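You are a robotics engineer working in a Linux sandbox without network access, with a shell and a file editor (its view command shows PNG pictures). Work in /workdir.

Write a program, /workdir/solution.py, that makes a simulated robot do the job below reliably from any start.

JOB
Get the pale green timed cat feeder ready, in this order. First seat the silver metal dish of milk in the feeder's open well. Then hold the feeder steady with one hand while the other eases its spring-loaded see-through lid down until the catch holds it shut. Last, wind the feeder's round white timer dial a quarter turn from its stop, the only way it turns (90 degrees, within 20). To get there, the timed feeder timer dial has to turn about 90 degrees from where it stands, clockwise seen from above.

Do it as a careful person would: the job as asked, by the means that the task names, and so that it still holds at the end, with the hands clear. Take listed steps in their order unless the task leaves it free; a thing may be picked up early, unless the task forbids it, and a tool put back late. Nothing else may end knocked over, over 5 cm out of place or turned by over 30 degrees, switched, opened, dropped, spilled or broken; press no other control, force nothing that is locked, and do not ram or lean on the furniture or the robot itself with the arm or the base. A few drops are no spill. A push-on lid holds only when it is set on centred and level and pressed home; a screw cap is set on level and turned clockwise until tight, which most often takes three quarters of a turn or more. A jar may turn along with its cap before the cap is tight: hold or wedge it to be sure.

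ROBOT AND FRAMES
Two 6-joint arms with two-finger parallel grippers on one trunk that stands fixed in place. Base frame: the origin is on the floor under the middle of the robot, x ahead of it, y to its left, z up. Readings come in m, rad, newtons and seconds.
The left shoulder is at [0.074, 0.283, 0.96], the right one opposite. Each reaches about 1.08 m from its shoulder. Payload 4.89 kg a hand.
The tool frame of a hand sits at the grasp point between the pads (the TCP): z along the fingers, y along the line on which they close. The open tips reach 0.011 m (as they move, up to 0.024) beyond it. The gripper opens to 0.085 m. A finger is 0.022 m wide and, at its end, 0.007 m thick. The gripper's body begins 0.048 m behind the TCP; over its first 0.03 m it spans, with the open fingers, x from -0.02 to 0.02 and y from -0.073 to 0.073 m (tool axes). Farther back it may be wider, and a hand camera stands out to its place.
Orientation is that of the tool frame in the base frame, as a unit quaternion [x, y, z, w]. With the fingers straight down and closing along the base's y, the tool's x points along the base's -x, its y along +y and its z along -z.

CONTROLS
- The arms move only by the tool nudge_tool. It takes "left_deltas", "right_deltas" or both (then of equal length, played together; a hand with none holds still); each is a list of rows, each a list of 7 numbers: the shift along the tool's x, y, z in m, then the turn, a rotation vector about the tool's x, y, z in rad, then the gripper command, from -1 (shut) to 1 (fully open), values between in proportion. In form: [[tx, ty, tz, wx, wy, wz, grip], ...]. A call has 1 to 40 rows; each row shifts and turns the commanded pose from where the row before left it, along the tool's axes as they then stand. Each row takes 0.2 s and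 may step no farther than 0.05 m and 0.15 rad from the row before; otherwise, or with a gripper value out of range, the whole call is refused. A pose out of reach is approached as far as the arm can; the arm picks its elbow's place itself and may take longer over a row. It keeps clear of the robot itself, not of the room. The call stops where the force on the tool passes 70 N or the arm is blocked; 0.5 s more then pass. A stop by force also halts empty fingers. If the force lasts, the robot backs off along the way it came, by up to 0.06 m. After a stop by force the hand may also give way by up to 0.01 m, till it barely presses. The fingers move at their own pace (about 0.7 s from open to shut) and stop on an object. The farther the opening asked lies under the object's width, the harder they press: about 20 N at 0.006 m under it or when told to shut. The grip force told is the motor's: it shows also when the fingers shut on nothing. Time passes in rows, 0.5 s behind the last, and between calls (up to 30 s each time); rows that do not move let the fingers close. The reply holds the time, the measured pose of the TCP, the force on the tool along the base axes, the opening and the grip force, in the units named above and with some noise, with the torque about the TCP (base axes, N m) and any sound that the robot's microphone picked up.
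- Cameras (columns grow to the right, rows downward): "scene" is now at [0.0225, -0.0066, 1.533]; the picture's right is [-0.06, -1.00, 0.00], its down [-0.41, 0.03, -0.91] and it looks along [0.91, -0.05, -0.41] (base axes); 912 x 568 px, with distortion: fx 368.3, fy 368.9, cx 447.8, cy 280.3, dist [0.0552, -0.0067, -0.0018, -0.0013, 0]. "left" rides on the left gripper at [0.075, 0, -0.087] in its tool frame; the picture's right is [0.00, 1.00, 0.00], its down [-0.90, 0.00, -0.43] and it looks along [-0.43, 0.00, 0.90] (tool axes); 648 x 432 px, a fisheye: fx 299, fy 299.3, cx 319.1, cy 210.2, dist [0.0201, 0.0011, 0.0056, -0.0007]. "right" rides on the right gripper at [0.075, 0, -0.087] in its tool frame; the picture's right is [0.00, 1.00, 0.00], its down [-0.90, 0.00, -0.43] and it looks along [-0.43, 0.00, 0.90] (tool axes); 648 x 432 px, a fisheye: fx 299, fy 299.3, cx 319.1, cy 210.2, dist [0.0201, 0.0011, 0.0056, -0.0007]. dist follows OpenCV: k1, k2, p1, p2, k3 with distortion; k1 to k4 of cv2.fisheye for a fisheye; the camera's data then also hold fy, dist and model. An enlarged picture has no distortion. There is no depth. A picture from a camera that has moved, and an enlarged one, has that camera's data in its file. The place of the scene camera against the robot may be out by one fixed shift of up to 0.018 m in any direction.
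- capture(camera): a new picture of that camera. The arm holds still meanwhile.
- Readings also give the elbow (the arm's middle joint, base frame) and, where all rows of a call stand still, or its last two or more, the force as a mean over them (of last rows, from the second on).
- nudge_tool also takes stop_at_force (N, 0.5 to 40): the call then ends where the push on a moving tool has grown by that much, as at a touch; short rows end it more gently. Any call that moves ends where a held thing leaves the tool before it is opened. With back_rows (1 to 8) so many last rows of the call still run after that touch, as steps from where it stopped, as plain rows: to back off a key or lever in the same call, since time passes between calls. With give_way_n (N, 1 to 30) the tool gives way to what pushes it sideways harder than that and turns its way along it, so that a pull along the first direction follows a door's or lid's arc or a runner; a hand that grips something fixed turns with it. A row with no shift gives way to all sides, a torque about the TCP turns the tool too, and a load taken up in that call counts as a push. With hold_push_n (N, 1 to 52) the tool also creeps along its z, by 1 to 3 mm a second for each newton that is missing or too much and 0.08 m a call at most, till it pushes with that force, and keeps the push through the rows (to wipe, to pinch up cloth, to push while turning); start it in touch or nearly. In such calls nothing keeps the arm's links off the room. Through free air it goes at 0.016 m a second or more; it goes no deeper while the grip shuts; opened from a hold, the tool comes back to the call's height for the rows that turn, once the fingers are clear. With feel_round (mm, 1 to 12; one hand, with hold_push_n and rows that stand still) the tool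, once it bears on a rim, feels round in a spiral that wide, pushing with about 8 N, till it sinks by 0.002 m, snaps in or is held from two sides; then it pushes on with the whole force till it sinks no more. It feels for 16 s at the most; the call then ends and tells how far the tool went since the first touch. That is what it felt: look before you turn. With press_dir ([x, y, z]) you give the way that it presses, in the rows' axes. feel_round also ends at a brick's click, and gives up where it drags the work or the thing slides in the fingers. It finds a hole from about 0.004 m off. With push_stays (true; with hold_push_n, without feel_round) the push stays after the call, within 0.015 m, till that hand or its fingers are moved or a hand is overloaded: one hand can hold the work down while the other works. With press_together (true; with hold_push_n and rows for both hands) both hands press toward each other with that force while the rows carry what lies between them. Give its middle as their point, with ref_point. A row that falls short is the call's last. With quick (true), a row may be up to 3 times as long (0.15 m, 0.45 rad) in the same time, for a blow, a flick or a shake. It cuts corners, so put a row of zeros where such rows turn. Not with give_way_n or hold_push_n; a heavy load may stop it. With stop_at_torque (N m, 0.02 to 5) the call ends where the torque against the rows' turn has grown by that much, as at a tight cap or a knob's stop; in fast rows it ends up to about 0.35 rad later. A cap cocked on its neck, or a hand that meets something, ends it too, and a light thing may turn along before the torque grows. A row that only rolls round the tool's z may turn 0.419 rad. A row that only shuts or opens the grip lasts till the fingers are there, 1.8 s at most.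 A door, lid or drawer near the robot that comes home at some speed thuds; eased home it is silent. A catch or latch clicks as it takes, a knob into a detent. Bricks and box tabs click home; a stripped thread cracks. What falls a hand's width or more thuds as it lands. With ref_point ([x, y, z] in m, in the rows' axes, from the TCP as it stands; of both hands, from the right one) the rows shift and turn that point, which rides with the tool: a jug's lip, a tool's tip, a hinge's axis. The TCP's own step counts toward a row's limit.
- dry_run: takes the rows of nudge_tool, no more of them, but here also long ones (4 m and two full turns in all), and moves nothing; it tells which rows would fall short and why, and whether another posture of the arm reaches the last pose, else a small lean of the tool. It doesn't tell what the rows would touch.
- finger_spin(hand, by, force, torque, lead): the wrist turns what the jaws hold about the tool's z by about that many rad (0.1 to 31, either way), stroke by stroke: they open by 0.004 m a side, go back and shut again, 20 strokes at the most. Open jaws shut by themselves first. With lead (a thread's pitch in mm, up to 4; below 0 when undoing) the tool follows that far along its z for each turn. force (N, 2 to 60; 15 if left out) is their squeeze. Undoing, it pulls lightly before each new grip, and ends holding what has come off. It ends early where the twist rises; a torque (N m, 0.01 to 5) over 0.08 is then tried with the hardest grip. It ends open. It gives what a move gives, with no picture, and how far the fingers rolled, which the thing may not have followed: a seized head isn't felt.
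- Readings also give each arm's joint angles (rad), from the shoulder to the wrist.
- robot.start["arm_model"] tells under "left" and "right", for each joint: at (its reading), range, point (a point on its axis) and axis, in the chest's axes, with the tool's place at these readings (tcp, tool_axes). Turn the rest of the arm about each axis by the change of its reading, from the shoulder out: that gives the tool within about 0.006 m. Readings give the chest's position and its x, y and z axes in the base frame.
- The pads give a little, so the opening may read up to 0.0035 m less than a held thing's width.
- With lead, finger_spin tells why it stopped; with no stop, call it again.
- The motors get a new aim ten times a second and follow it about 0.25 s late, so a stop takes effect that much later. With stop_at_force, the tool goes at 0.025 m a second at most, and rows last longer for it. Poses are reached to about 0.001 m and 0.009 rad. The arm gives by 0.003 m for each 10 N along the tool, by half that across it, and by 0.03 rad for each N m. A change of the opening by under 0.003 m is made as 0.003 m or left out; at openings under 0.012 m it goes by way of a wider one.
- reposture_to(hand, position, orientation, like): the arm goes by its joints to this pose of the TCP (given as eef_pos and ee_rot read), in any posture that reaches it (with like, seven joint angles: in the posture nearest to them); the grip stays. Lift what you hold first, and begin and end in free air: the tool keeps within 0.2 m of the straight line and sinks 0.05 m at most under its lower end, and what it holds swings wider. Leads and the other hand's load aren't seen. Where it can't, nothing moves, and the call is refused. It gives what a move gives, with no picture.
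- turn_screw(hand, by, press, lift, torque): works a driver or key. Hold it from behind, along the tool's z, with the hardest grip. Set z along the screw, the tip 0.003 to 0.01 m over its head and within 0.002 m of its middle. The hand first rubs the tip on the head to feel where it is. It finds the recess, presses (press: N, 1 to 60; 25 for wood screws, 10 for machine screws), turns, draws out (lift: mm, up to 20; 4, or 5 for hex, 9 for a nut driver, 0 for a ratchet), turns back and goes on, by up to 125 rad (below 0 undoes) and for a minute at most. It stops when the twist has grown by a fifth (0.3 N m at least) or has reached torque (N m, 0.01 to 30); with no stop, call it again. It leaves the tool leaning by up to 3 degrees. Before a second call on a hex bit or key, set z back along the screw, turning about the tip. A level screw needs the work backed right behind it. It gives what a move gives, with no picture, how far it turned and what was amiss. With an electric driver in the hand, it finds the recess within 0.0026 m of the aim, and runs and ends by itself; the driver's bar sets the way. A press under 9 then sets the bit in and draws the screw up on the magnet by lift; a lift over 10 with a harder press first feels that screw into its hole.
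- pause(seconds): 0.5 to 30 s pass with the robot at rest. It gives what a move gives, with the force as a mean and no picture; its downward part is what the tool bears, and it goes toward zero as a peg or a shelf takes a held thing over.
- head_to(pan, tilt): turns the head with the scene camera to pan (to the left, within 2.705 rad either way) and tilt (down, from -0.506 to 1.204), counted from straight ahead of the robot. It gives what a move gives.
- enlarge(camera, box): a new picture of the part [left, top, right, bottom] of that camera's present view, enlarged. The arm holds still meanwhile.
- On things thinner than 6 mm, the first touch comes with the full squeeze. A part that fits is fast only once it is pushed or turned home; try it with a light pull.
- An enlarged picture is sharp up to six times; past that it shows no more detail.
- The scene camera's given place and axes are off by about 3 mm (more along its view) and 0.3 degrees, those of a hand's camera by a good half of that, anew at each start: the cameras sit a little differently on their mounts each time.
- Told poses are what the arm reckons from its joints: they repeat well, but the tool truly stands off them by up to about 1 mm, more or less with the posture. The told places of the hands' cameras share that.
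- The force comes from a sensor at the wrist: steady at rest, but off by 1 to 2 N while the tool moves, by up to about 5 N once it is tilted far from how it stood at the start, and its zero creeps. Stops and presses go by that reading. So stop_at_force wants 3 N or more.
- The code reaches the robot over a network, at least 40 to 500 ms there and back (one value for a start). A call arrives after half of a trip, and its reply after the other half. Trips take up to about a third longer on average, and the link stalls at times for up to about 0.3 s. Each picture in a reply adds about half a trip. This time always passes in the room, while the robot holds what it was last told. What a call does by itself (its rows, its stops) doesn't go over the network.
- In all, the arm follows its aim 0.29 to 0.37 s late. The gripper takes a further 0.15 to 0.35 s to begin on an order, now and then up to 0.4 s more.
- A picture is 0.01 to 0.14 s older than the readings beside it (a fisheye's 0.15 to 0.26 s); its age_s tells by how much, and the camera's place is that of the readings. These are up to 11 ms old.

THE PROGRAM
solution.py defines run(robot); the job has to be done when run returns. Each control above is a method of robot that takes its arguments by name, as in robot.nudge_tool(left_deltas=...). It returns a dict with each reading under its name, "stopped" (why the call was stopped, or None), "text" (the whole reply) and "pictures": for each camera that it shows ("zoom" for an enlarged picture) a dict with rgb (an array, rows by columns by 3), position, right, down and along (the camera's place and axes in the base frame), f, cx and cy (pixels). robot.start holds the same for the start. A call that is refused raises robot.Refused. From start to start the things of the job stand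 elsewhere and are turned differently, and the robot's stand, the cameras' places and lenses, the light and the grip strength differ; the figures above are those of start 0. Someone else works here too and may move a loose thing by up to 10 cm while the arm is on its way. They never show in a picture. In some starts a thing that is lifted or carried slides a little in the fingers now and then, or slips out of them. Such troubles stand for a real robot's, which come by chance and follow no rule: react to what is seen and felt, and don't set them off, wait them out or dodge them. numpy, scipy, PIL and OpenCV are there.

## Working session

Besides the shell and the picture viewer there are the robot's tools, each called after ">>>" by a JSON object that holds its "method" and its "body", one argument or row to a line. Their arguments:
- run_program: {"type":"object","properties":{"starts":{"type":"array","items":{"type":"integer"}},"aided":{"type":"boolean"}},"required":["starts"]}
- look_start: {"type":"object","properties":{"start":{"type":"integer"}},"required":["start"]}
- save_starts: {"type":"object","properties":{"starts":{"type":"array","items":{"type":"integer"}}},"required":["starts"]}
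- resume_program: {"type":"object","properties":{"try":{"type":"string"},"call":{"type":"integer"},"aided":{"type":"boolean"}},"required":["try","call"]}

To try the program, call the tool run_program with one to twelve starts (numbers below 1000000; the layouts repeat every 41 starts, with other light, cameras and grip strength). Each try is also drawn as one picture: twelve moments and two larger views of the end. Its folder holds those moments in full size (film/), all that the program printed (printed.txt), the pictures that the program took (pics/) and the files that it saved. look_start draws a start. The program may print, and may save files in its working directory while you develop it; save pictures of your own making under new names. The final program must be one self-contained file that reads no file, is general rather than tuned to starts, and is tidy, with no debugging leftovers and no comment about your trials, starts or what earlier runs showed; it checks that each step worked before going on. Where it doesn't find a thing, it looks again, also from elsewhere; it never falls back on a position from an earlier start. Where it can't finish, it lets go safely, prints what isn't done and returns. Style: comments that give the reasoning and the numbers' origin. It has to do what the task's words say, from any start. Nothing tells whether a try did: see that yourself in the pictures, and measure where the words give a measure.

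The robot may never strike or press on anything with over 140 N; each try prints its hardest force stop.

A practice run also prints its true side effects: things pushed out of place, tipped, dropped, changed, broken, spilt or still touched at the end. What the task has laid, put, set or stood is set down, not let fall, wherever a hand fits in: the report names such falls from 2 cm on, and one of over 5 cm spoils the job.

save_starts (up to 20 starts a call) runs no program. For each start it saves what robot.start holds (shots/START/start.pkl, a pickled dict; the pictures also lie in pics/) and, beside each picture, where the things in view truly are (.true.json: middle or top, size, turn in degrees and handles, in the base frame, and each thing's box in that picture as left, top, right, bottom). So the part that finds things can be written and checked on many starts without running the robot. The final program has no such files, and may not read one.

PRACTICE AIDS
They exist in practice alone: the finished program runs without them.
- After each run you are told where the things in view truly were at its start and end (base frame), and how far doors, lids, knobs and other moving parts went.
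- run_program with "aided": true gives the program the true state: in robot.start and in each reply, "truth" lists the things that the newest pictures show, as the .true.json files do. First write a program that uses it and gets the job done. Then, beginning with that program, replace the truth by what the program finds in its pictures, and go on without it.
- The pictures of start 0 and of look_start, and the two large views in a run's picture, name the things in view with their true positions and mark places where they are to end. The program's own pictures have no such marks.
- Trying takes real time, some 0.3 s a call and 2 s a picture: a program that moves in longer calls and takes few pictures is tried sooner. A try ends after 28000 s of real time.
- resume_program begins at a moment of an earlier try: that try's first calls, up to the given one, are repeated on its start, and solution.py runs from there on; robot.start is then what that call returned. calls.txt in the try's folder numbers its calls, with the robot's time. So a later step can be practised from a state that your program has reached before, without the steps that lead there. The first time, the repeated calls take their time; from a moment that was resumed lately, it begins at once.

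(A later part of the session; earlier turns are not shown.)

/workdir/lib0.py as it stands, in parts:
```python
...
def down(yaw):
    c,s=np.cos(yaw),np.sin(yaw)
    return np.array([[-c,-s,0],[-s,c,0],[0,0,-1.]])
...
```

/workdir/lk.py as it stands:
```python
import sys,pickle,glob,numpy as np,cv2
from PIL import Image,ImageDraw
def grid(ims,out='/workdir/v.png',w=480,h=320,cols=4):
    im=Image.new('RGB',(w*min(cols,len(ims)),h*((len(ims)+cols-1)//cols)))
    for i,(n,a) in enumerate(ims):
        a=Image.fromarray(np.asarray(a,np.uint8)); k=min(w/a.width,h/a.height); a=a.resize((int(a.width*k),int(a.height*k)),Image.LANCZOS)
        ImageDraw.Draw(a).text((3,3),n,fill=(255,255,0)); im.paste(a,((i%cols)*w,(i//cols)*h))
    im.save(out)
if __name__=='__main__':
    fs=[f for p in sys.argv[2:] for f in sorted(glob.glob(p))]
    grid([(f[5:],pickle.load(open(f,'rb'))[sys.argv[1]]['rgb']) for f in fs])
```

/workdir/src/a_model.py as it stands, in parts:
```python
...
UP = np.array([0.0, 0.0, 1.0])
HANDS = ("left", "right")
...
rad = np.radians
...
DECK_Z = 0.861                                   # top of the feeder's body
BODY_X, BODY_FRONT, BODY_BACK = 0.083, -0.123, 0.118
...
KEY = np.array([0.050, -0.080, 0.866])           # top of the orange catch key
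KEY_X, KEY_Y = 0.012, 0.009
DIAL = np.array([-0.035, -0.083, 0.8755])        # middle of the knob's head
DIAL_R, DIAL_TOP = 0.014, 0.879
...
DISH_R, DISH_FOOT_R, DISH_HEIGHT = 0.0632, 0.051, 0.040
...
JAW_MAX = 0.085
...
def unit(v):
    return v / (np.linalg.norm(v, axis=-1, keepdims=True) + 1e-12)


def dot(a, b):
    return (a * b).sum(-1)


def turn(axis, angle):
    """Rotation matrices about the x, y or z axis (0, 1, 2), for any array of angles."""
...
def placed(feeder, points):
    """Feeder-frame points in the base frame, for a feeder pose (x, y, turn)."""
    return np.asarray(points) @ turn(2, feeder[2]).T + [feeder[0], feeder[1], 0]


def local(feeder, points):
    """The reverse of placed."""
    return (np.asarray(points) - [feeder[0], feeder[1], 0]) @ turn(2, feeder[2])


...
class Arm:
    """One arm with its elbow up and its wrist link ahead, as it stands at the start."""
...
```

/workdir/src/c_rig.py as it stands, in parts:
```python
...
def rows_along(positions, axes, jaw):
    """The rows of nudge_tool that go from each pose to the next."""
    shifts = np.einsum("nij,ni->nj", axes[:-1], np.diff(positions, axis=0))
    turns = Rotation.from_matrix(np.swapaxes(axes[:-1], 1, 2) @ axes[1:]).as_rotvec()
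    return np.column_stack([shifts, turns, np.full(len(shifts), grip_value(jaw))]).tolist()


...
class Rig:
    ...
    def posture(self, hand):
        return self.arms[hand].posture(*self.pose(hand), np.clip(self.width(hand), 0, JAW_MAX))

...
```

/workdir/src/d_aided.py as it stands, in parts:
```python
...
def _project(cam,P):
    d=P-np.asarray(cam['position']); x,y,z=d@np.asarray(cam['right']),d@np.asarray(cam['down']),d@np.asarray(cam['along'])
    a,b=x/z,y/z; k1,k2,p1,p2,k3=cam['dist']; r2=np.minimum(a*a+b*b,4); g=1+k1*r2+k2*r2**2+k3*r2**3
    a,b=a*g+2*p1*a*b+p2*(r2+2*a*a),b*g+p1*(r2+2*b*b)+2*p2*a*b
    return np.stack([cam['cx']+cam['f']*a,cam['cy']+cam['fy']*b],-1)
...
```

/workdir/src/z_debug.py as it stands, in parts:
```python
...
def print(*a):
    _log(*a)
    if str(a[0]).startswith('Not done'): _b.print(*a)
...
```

View /workdir/v.png

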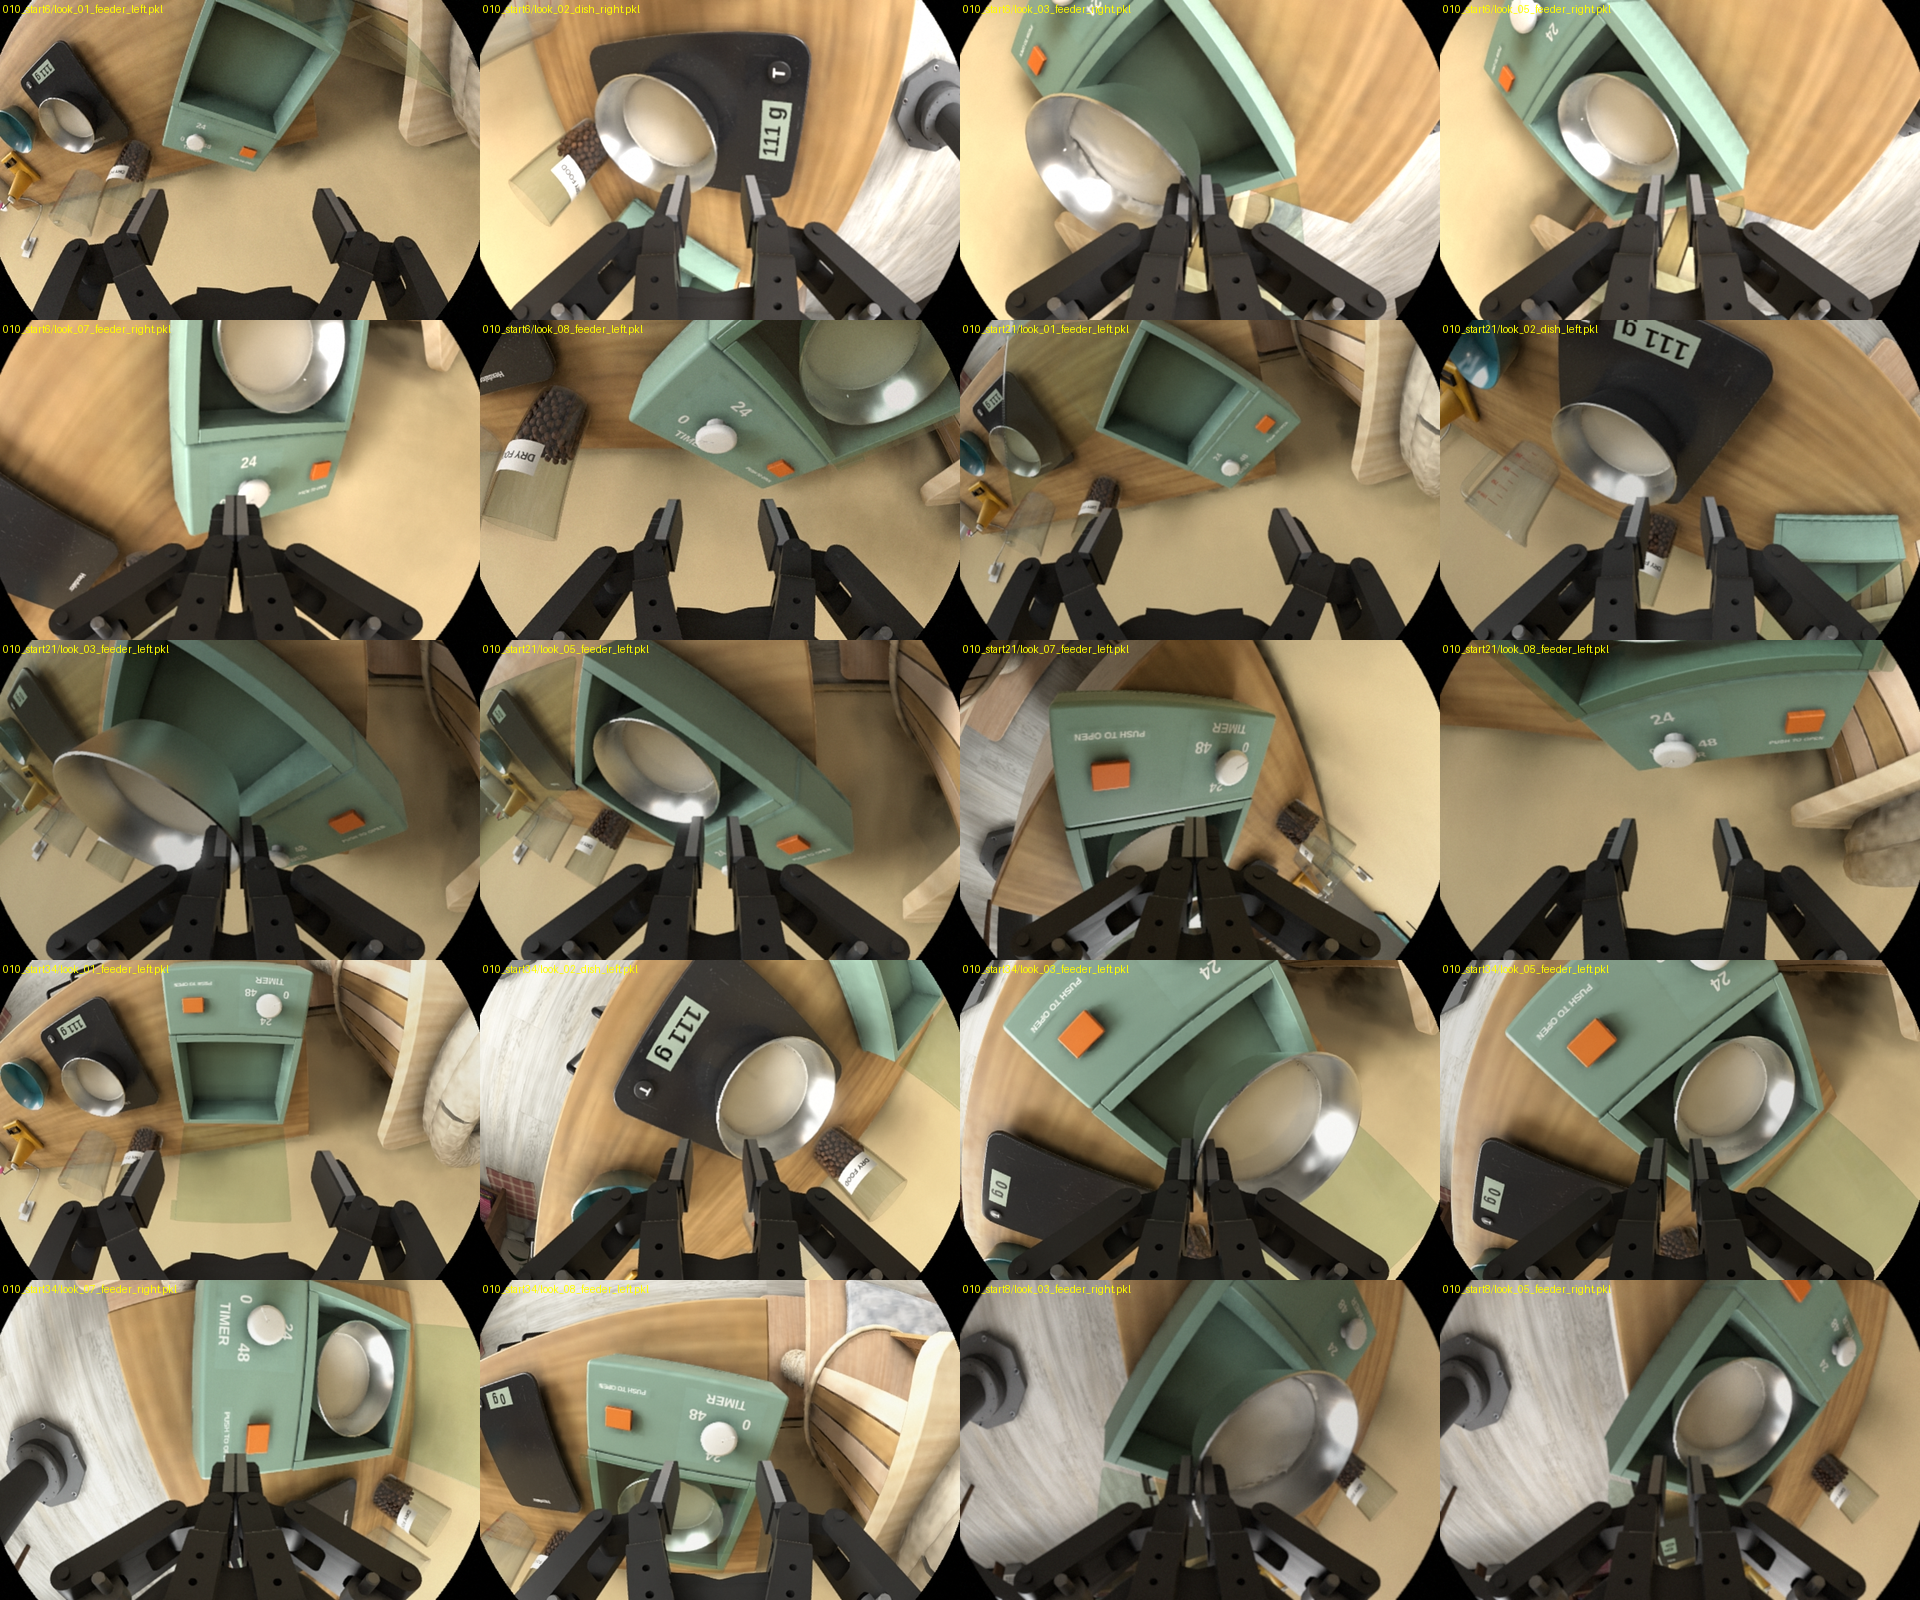

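```bash
cd /workdir && cat > src/d_sight.py <<'E'


# ------------------------------------------------------------------- seeing
# A thing is found by laying its outline over a picture and comparing the colours
# just inside and just outside of it. Differences of logarithms don't depend on
# the light or on a camera's colour cast.

class Picture:
    """One picture, as logarithms of its colours; what can't be trusted is NaN."""

    def __init__(self, data, shift=0.0):
        self.data = data
        self.position = np.add(data["position"], shift)
        self.axes = np.transpose([data["right"], data["down"], data["along"]])
        self.logs = np.log(cv2.GaussianBlur(np.float32(data["rgb"]), (0, 0), 0.8) + 8)
        if data.get("model") == "fisheye":      # its corners are black
            rows, columns = np.indices(self.logs.shape[:2])
            self.logs[np.hypot(columns - data["cx"], rows - data["cy"]) > 1.08 * data["f"]] = np.nan

    def pixels(self, points):
        data = self.data
        x, y, z = np.moveaxis(np.float32(points - self.position) @ np.float32(self.axes), -1, 0)
        if data.get("model") == "fisheye":
            off = np.hypot(x, y) + 1e-9
            angle = np.arctan2(off, z)
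            scale = angle * np.polyval(np.float32([*data["dist"][::-1], 1]), angle ** 2) / off
            u, v = x * scale, y * scale
        else:
            u, v = x / np.maximum(z, 1e-3), y / np.maximum(z, 1e-3)
            if "dist" in data:
                k1, k2, p1, p2, k3 = data["dist"]
                square = np.minimum(u * u + v * v, 4)
                scale = np.polyval([k3, k2, k1, 1], square)
                u, v = (u * scale + 2 * p1 * u * v + p2 * (square + 2 * u * u),
                        v * scale + 2 * p2 * u * v + p1 * (square + 2 * v * v))
        return np.stack([data["cx"] + data["f"] * u, data["cy"] + data.get("fy", data["f"]) * v], -1)

    def colours(self, points):
        """Logarithms of red, green and blue, along the first axis."""
        places = np.float32(self.pixels(points)).reshape(-1, points.shape[-2], 2)
        found = cv2.remap(self.logs, places, None, cv2.INTER_LINEAR, borderValue=[np.nan] * 3)
        return np.moveaxis(found.reshape(points.shape), -1, 0)

    def hide(self, points):
        """Leave out what lies behind the hull of these points."""
        hull = cv2.convexHull(np.int32(np.clip(self.pixels(points), -9999, 9999)))
        cv2.fillConvexPoly(self.logs, hull, [np.nan] * 3)

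    def hide_arm(self, posture):
        for centre, radius in zip(posture.balls, posture.radii * 1.15 + 0.002):
            ray = centre - self.position
            if ray @ self.axes[:, 2] > radius:
                side = unit(np.cross(ray, self.axes[:, 1] + [0, 0, 1e-3]))
                self.hide(centre + ring(radius, 12)[:, :2] @ [side, unit(np.cross(ray, side))])


def climb(score, candidates, scales, stages, rng):
    """The best of the candidates, each improved by ever smaller random steps.

    A stage is (how far from the outline to compare, how many candidates go on).
    """
    for reach, keep in stages:
        candidates = candidates[np.argsort(-score(candidates, reach))[:keep]]
        for size in (1, 0.7, 0.5, 0.35, 0.25, 0.15):
            trials = candidates[:, None] + rng.normal(size=(len(candidates), 40, len(scales))) * scales * reach * size
            trials[:, 0] = candidates
            best = score(trials.reshape(-1, len(scales)), reach).reshape(len(trials), -1).argmax(1)
            candidates = trials[np.arange(len(trials)), best]
    return candidates[score(candidates, stages[-1][0]).argmax()]


def lattice(*axes):
    return np.stack(np.meshgrid(*axes, indexing="ij"), -1).reshape(-1, len(axes))


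def feeder_edges():
    """Points on the edges of the body, key and knob, with the normals of the two faces that meet there."""
    edges = []          # point, normal, normal, greener inside (1) or outside (-1), room inside
    for low, high, spacing, sign in (((-BODY_X, BODY_FRONT, 0.803), (BODY_X, BODY_BACK, DECK_Z), 0.018, 1),
                                     (KEY - [KEY_X, KEY_Y, 0.005], KEY + [KEY_X, KEY_Y, 0], 0.007, -1)):
        middle, half = np.add(high, low) / 2, np.subtract(high, low) / 2
        for along, one, two in (np.eye(3)[np.roll([0, 1, 2], k)] for k in range(3)):
            count = max(round(2 * half @ along / spacing), 1)
            edges += [(middle + half * (a * one + b * two + t * along), a * one, b * two, sign, half[:2].min() / 2)
                      for a in (1, -1) for b in (1, -1) for t in (2 * np.arange(count) + 1) / count - 1]
    edges += [(DIAL + DIAL_R * out + (DIAL_TOP - DIAL[2]) * up, out, up, -1, DIAL_R / 2)
              for out in ring(1, 12) for up in (UP, -UP)]
    return [np.array(column) for column in zip(*edges)]


EDGE_POINTS, EDGE_ONE, EDGE_TWO, EDGE_SIGN, EDGE_ROOM = feeder_edges()


def feeder_contrast(picture, poses, reach):
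    """How well each edge point shows for each pose (up to 1); NaN where it is no outline or is hidden."""
    axes, places = turn(2, poses[:, 2]), poses * [1, 1, 0]
    view = np.einsum("nij,ni->nj", axes, picture.position - places)[:, None] - EDGE_POINTS
    outline = (dot(view, EDGE_ONE) > 0) != (dot(view, EDGE_TWO) > 0)
    outward = unit(EDGE_ONE + EDGE_TWO)
    pairs = np.vstack([EDGE_POINTS - np.minimum(reach, EDGE_ROOM)[:, None] * outward, EDGE_POINTS + reach * outward])
    red, green, _ = picture.colours(pairs @ np.swapaxes(axes, 1, 2) + places[:, None])
    inside, outside = np.split(green - red, 2, -1)
    # The feeder is greener by 0.27 than anything grey, and by more than wood or the key.
    return np.where(outline, np.tanh(EDGE_SIGN * (inside - outside) / 0.25), np.nan)


def fit_feeder(picture, candidates, stages, rng):
    """The feeder's pose, or None unless enough of its outline shows to pin it down."""
    def score(poses, reach):
        return np.nansum(feeder_contrast(picture, poses, reach) - 0.2, 1)

    pose = climb(score, candidates, np.array([0.7, 0.7, 5]), stages, rng)
    contrast = feeder_contrast(picture, pose[None], 2 * stages[-1][0])[0]
    shown = contrast > 0.35
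    # Each point that shows fixes the pose square to its edge and to the line of sight.
    view = local(pose, picture.position) - EDGE_POINTS[shown]
    normal = unit(np.cross(np.cross(EDGE_ONE, EDGE_TWO)[shown], view))
    fixes = np.column_stack([normal[:, :2], np.cross(EDGE_POINTS[shown], normal)[:, 2] / 0.12])
    firmness = np.linalg.eigvalsh(fixes.T @ fixes)[0]
    share = shown.sum() / max(np.isfinite(contrast).sum(), 1)
    STAT.update(share=share, firm=firmness, n=shown.sum(), pose=pose)
    return pose if share > 0.65 and firmness > 1.5 else None


RIM = ring(1, 40)


def dish_axes(poses):
    return turn(0, poses[..., 3]) @ turn(1, poses[..., 4])


def dish_contrast(picture, poses, reach):
    """How well each point of the rim shows, and how like milk the bottom looks.

    A pose is the middle of the rim and its tilts about x and y.
    """
    milk = ring(0.02, 4) - 0.015 * UP
    points = np.vstack([RIM * (DISH_R - reach), RIM * (DISH_R + reach), milk])
    colours = picture.colours(points @ np.swapaxes(dish_axes(poses), 1, 2) + poses[:, None, :3])
    inside, outside, (red, green, blue) = np.split(colours, [len(RIM), 2 * len(RIM)], -1)
    # Polished steel mirrors its surroundings, so any difference in colour counts.
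    step = inside - outside
    tint = np.linalg.norm(step - step.mean(0), axis=0)
    rim = np.tanh(np.hypot(step.mean(0), 2 * tint) / 0.4)
    # Unlike the teal bowl, the wood and the scale, milk and steel are nearly grey and not dark.
    unlike = np.maximum.reduce([np.abs(green - red + 0.05) - 0.22, np.abs(blue - red + 0.15) - 0.45, 3.9 - green])
    return rim, np.nan_to_num(np.clip(unlike / 0.15, 0, 1)).mean(-1)


def fit_dish(picture, candidates, scales, stages, rng):
    """The dish's foot and its upward direction, or None unless most of its rim shows."""
    def score(poses, reach):
        rim, unlike = dish_contrast(picture, poses, reach)
        return np.nansum(rim - 0.3, 1) / len(RIM) - 0.3 * unlike - 0.3 * (poses[:, 3:] ** 2).sum(1)

    pose = climb(score, candidates, np.array(scales), stages, rng)
    rim, unlike = (part[0] for part in dish_contrast(picture, pose[None], 1.5 * stages[-1][0]))
    shown, seen = (rim > 0.45).sum(), np.isfinite(rim).sum()
    STAT.update(share=shown / max(seen, 1), n=shown, unlike=unlike, pose=pose, mean=np.nanmean(rim))
    if shown > 0.7 * seen and shown > 0.45 * len(RIM) and unlike < 0.5:
        up = dish_axes(pose)[:, 2]
        return pose[:3] - DISH_HEIGHT * up, up
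    return None


STAT = {}
E
cat > ps.py <<'E'
import sys,time,pickle,glob
exec(''.join(open(f'/workdir/src/{n}.py').read() for n in ('a_model','b_plan','c_rig','d_sight')))
np.set_printoptions(precision=1,suppress=True,linewidth=200)
from lk import grid
def load(f,key='pic'):
    L=pickle.load(open(f,'rb')); st=L['state']; p=Picture(L[key])
    for h in HANDS:
        a=Arm(h,st); p.hide_arm(a.posture(np.array(st[h+'_eef_pos']),Rotation.from_quat(st[h+'_ee_rot']).as_matrix(),np.clip(st[h+'_grip_width'],0,JAW_MAX)))
    T=L['truth']; F=T.get('timed feeder'); F=None if F is None else np.array([*F['centre'][:2],rad(F['yaw'])])
    D=T.get('feeder dish'); D=None if D is None else np.array(D['centre'])-[0,0,0.02]
    return L,p,F,D
def draw(p,L,key,pts,ok=None):
    im=L[key]['rgb'].copy(); m=np.isnan(p.logs[...,0]); im[m]=im[m]//2+np.uint8([0,0,90])
    for i,(u,v) in enumerate(p.pixels(pts)):
        if ok is None or np.isfinite(ok[i]): cv2.circle(im,(int(round(u)),int(round(v))),2,(255,0,255) if ok is None or ok[i]>0.35 else (255,0,0),-1)
    return im
if __name__=='__main__':
  rng=np.random.default_rng(0); ims=[]
  for f in [f for p in sys.argv[2:] for f in sorted(glob.glob(p))]:
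    L,p,F,D=load(f); t=time.time()
    if sys.argv[1]=='feeder' and F is not None:
        if D is not None and D[2]>0.86: p.hide(D+np.vstack([ring(DISH_R+0.004,16)+UP*DISH_HEIGHT,ring(DISH_FOOT_R+0.004,16)]))
        near=F+rng.normal(0,1,3)*[0.04,0.04,0.1]
        c=near+lattice(np.arange(-.12,.121,.02),np.arange(-.12,.121,.02),np.arange(-.6,.61,.15))
        r=fit_feeder(p,c,((0.02,12),(0.008,5),(0.003,2),(0.0012,1)),rng)
        e=STAT['pose']-F
        print(f[5:-4],r is not None,'err',e[:2]*1000,round(np.degrees(e[2]),1),'share %.2f firm %.1f n %d'%(STAT['share'],STAT['firm'],STAT['n']),f'{time.time()-t:.1f}s')
        ims.append((f[5:],draw(p,L,'pic',placed(STAT['pose'],EDGE_POINTS),feeder_contrast(p,STAT['pose'][None],0.0024)[0])))
    if sys.argv[1]=='dish' and D is not None:
        near=D+UP*DISH_HEIGHT+rng.normal(0,1,3)*[0.03,0.03,0.005]
        c=np.r_[near,0,0]+lattice(np.arange(-.12,.121,.006),np.arange(-.12,.121,.006),np.arange(-.03,.031,.015),[0],[0])
        r=fit_dish(p,c,[.6,.6,.8,6,6],((0.005,12),(0.0025,4),(0.001,2)),rng)
        e=STAT['pose'][:3]-D-UP*DISH_HEIGHT
        print(f[5:-4],r is not None,'err',e*1000,np.degrees(STAT['pose'][3:]),'share %.2f unlike %.1f n %d mean %.2f'%(STAT['share'],STAT['unlike'],STAT['n'],STAT['mean']),f'{time.time()-t:.1f}s')
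        ims.append((f[5:],draw(p,L,'pic',STAT['pose'][:3]+DISH_R*RIM@dish_axes(STAT['pose']).T)))
  grid(ims[:12])
E
export OMP_NUM_THREADS=1; python3 ps.py feeder 'runs/010*/look*feeder*'
```

```text
010_start0/look_01_feeder_left True err [-0.3 -1. ] -0.1 share 0.99 firm 12.3 n 69 0.2s
010_start0/look_03_feeder_left True err [0.8 0.8] 1.0 share 0.96 firm 1.5 n 27 0.2s
010_start0/look_05_feeder_left True err [0.3 0.7] 0.5 share 1.00 firm 4.9 n 39 0.2s
010_start0/look_07_feeder_right True err [-1.8 -1.4] 0.1 share 1.00 firm 9.3 n 54 0.2s
010_start0/look_08_feeder_left True err [-2.1  0.6] -0.5 share 1.00 firm 13.4 n 46 0.2s
010_start2/look_01_feeder_left True err [-3.6 -3.7] -0.6 share 0.89 firm 12.0 n 68 0.2s
010_start2/look_03_feeder_left False err [-4.2  1. ] -0.5 share 0.87 firm 1.1 n 26 0.2s
010_start2/look_05_feeder_left True err [-2.2  2.3] 0.7 share 0.93 firm 4.4 n 40 0.2s
010_start2/look_07_feeder_left True err [-3.8 -0.4] -0.0 share 0.95 firm 8.9 n 59 0.2s
010_start2/look_08_feeder_left True err [ 0.3 -1.5] 0.4 share 0.96 firm 4.0 n 43 0.2s
010_start21/look_01_feeder_left True err [-3.4 -2.7] 0.1 share 0.99 firm 10.8 n 71 0.2s
010_start21/look_03_feeder_left True err [-3.4 -1.6] -0.2 share 1.00 firm 1.8 n 38 0.2s
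010_start21/look_05_feeder_left True err [-3. -2.] -0.3 share 0.94 firm 5.1 n 49 0.2s
010_start21/look_07_feeder_left True err [-0.2  2. ] 0.4 share 0.95 firm 3.4 n 53 0.2s
010_start21/look_08_feeder_left False err [ 1.3 -3.5] 1.7 share 0.77 firm 0.9 n 37 0.2s
010_start34/look_01_feeder_left True err [-1.7  1.9] 0.4 share 0.87 firm 9.5 n 66 0.2s
010_start34/look_03_feeder_left False err [-1.2 -2. ] -1.4 share 0.87 firm 1.1 n 26 0.2s
010_start34/look_05_feeder_left True err [-0.9  2.2] 1.0 share 0.86 firm 4.2 n 36 0.2s
010_start34/look_07_feeder_right True err [-2.2  3.5] 0.1 share 0.98 firm 11.1 n 63 0.2s
010_start34/look_08_feeder_left True err [-1.5  1.7] 0.6 share 0.90 firm 8.5 n 55 0.2s
010_start6/look_01_feeder_left True err [1.3 0.5] -1.0 share 0.83 firm 8.9 n 58 0.2s
010_start6/look_03_feeder_right True err [ 2.4 -3.7] 0.3 share 0.92 firm 2.9 n 33 0.2s
010_start6/look_05_feeder_right True err [ 1.2 -2.5] -0.5 share 0.96 firm 5.5 n 52 0.2s
010_start6/look_07_feeder_right True err [-2.  -0.7] -0.7 share 0.98 firm 2.8 n 47 0.2s
010_start6/look_08_feeder_left True err [0.9 2.4] -1.5 share 1.00 firm 2.0 n 52 0.2s
010_start8/look_01_feeder_left True err [-3.9  2. ] 0.0 share 0.93 firm 11.9 n 71 0.2s
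010_start8/look_03_feeder_right False err [22.4 26. ] 5.4 share 0.29 firm 0.1 n 8 0.2s
010_start8/look_05_feeder_right True err [-3.2 -1.6] 0.7 share 0.88 firm 5.6 n 44 0.2s
010_start8/look_07_feeder_left True err [0.  1.7] 0.9 share 0.79 firm 2.6 n 37 0.2s
010_start8/look_08_feeder_left True err [-1.2 -0.5] 1.2 share 0.94 firm 3.5 n 47 0.2s
```

View /workdir/v.png

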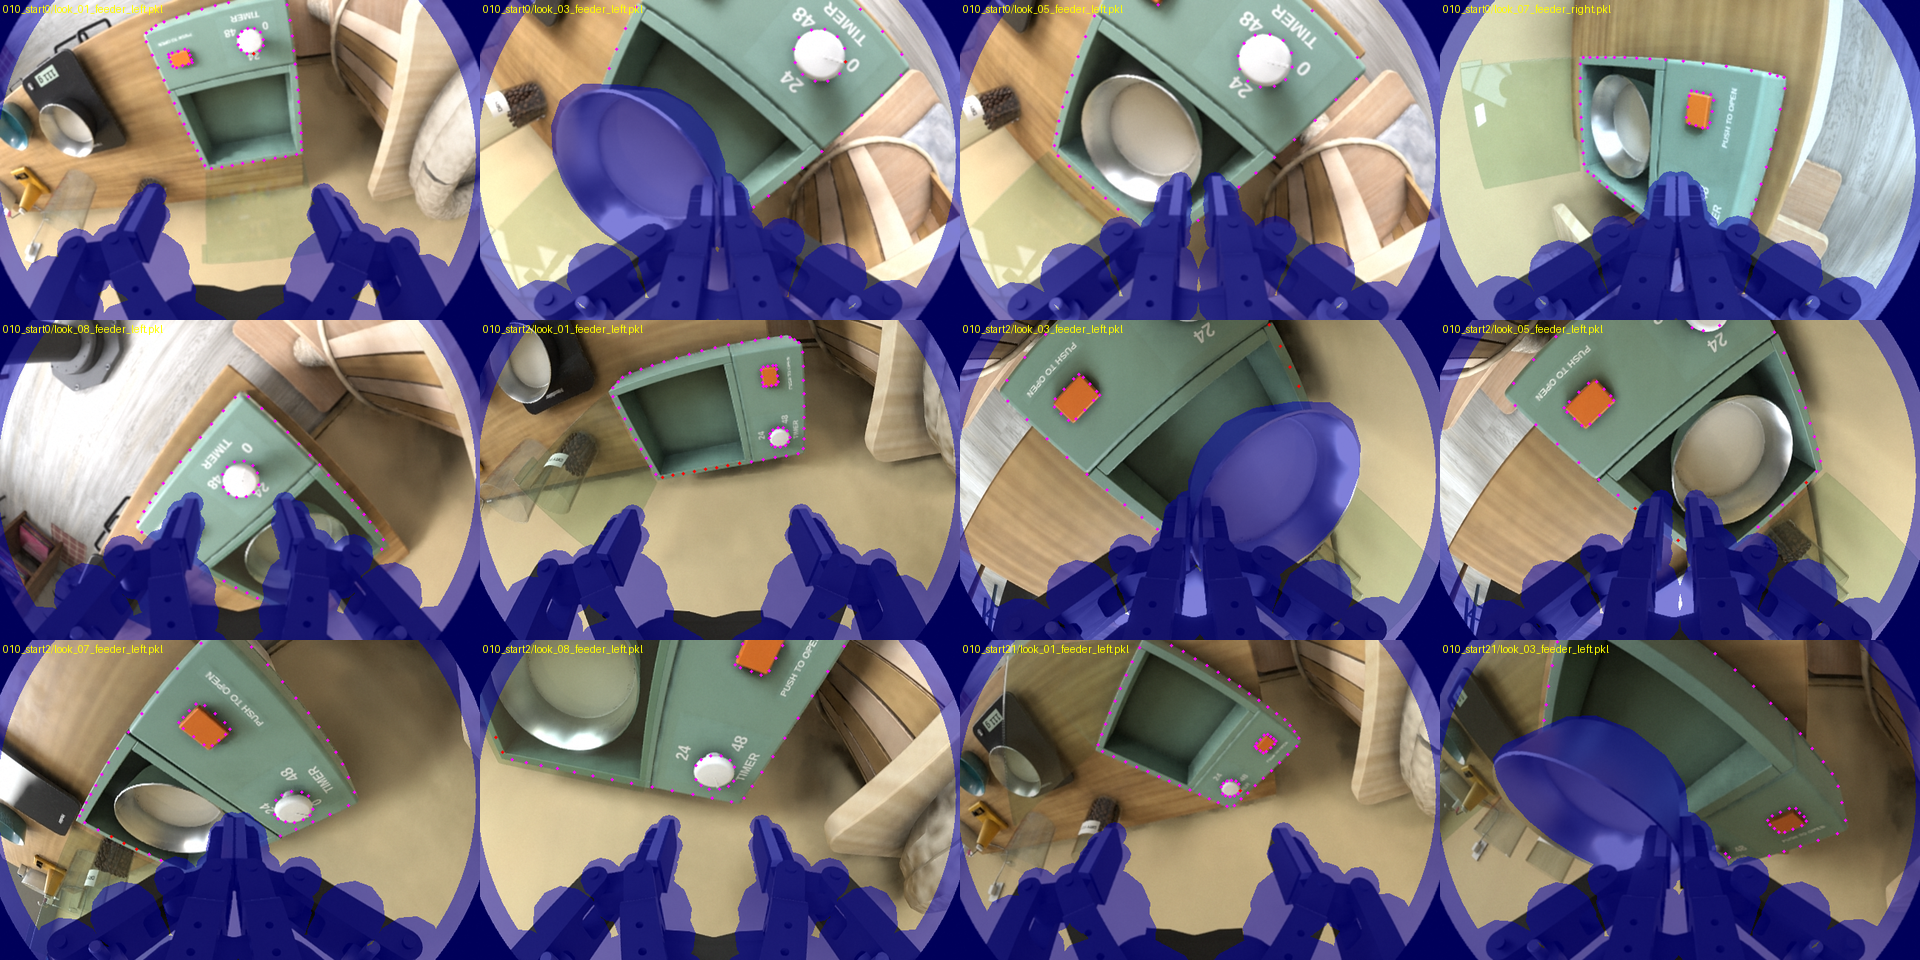

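```bash
cd /workdir && export OMP_NUM_THREADS=1; python3 ps.py dish 'runs/010*/look*dish*' 'runs/010*/look_01*' 
```

```text
010_start0/look_02_dish_left True err [ 0.1 -1.1 -2.3] [ 0.6 -1.1] share 1.00 unlike 0.0 n 36 mean 0.87 0.2s
010_start0/look_04_dish_left True err [ 2.8 -2.7 -5.2] [-1.4 -2.1] share 0.92 unlike 0.0 n 24 mean 0.75 0.1s
010_start0/look_06_dish_left True err [-0.2 -0.1 -0.8] [0.4 0.2] share 1.00 unlike 0.0 n 34 mean 0.92 0.1s
010_start2/look_02_dish_left True err [-3.7  1.4  1.6] [-0.4  0.1] share 1.00 unlike 0.0 n 35 mean 0.96 0.1s
010_start2/look_04_dish_left True err [-1.1 -1.4 -1.3] [-2.8 -1.7] share 0.96 unlike 0.0 n 25 mean 0.77 0.1s
010_start2/look_06_dish_left True err [-3.8  1.5  3. ] [0.5 0.7] share 1.00 unlike 0.0 n 34 mean 0.98 0.1s
010_start21/look_02_dish_left True err [-1.5 -1.5  0.8] [-0.6  0.1] share 1.00 unlike 0.0 n 35 mean 0.82 0.1s
010_start21/look_04_dish_left False err [ -8.8 -66.9  -4.2] [-6.7  1.5] share 0.38 unlike 0.0 n 15 mean 0.38 0.1s
010_start21/look_06_dish_left True err [-2.1 -1.1  1. ] [-0.4  0.1] share 1.00 unlike 0.0 n 36 mean 0.94 0.1s
010_start34/look_02_dish_left True err [-2.1 -0.5  2.6] [0.2 0.1] share 1.00 unlike 0.0 n 35 mean 0.94 0.1s
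010_start34/look_04_dish_left True err [1.6 1.5 0.9] [-0.2 -1.5] share 0.81 unlike 0.0 n 21 mean 0.64 0.1s
010_start34/look_06_dish_left True err [-0.8 -0.1  1.8] [ 0.4 -0.4] share 1.00 unlike 0.0 n 34 mean 0.95 0.1s
010_start6/look_02_dish_right True err [ 1.2 -2.4  1.3] [ 0.2 -0.5] share 1.00 unlike 0.0 n 35 mean 0.94 0.1s
010_start6/look_04_dish_right True err [ 0.8 -2.4  1.7] [ 0.9 -1.8] share 0.92 unlike 0.0 n 23 mean 0.69 0.1s
010_start6/look_06_dish_right True err [ 2.6 -0.8  1.3] [ 0.7 -0.4] share 1.00 unlike 0.0 n 34 mean 0.94 0.1s
010_start8/look_02_dish_right True err [ 0.4 -0.1 -1.6] [ 0.2 -0.3] share 1.00 unlike 0.0 n 35 mean 0.91 0.1s
010_start8/look_04_dish_right True err [-3.7  0.8  0.4] [-2.9 -1.3] share 1.00 unlike 0.0 n 25 mean 0.82 0.1s
010_start8/look_06_dish_right True err [-1.  -1.7 -0.7] [-0.  -0.5] share 1.00 unlike 0.0 n 34 mean 0.96 0.1s
010_start0/look_01_feeder_left True err [-2.5  7.   3.9] [ 0.3 -0.6] share 0.85 unlike 0.0 n 34 mean 0.75 0.1s
010_start2/look_01_feeder_left True err [ -1.6 -16.8 -11.9] [-3.7 -2.3] share 1.00 unlike 0.0 n 25 mean 0.95 0.1s
010_start21/look_01_feeder_left True err [-4.6  4.6  6.3] [ 0.  -0.2] share 0.90 unlike 0.0 n 36 mean 0.76 0.1s
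010_start34/look_01_feeder_left True err [-3.9  5.   6. ] [ 0.3 -0.5] share 1.00 unlike 0.0 n 40 mean 0.85 0.1s
010_start6/look_01_feeder_left True err [0.5 2.3 1.8] [-0.8 -0.3] share 0.95 unlike 0.0 n 38 mean 0.84 0.1s
010_start8/look_01_feeder_left True err [-6.6  6.7  4.9] [ 0.4 -0.4] share 0.88 unlike 0.0 n 35 mean 0.75 0.1s
```

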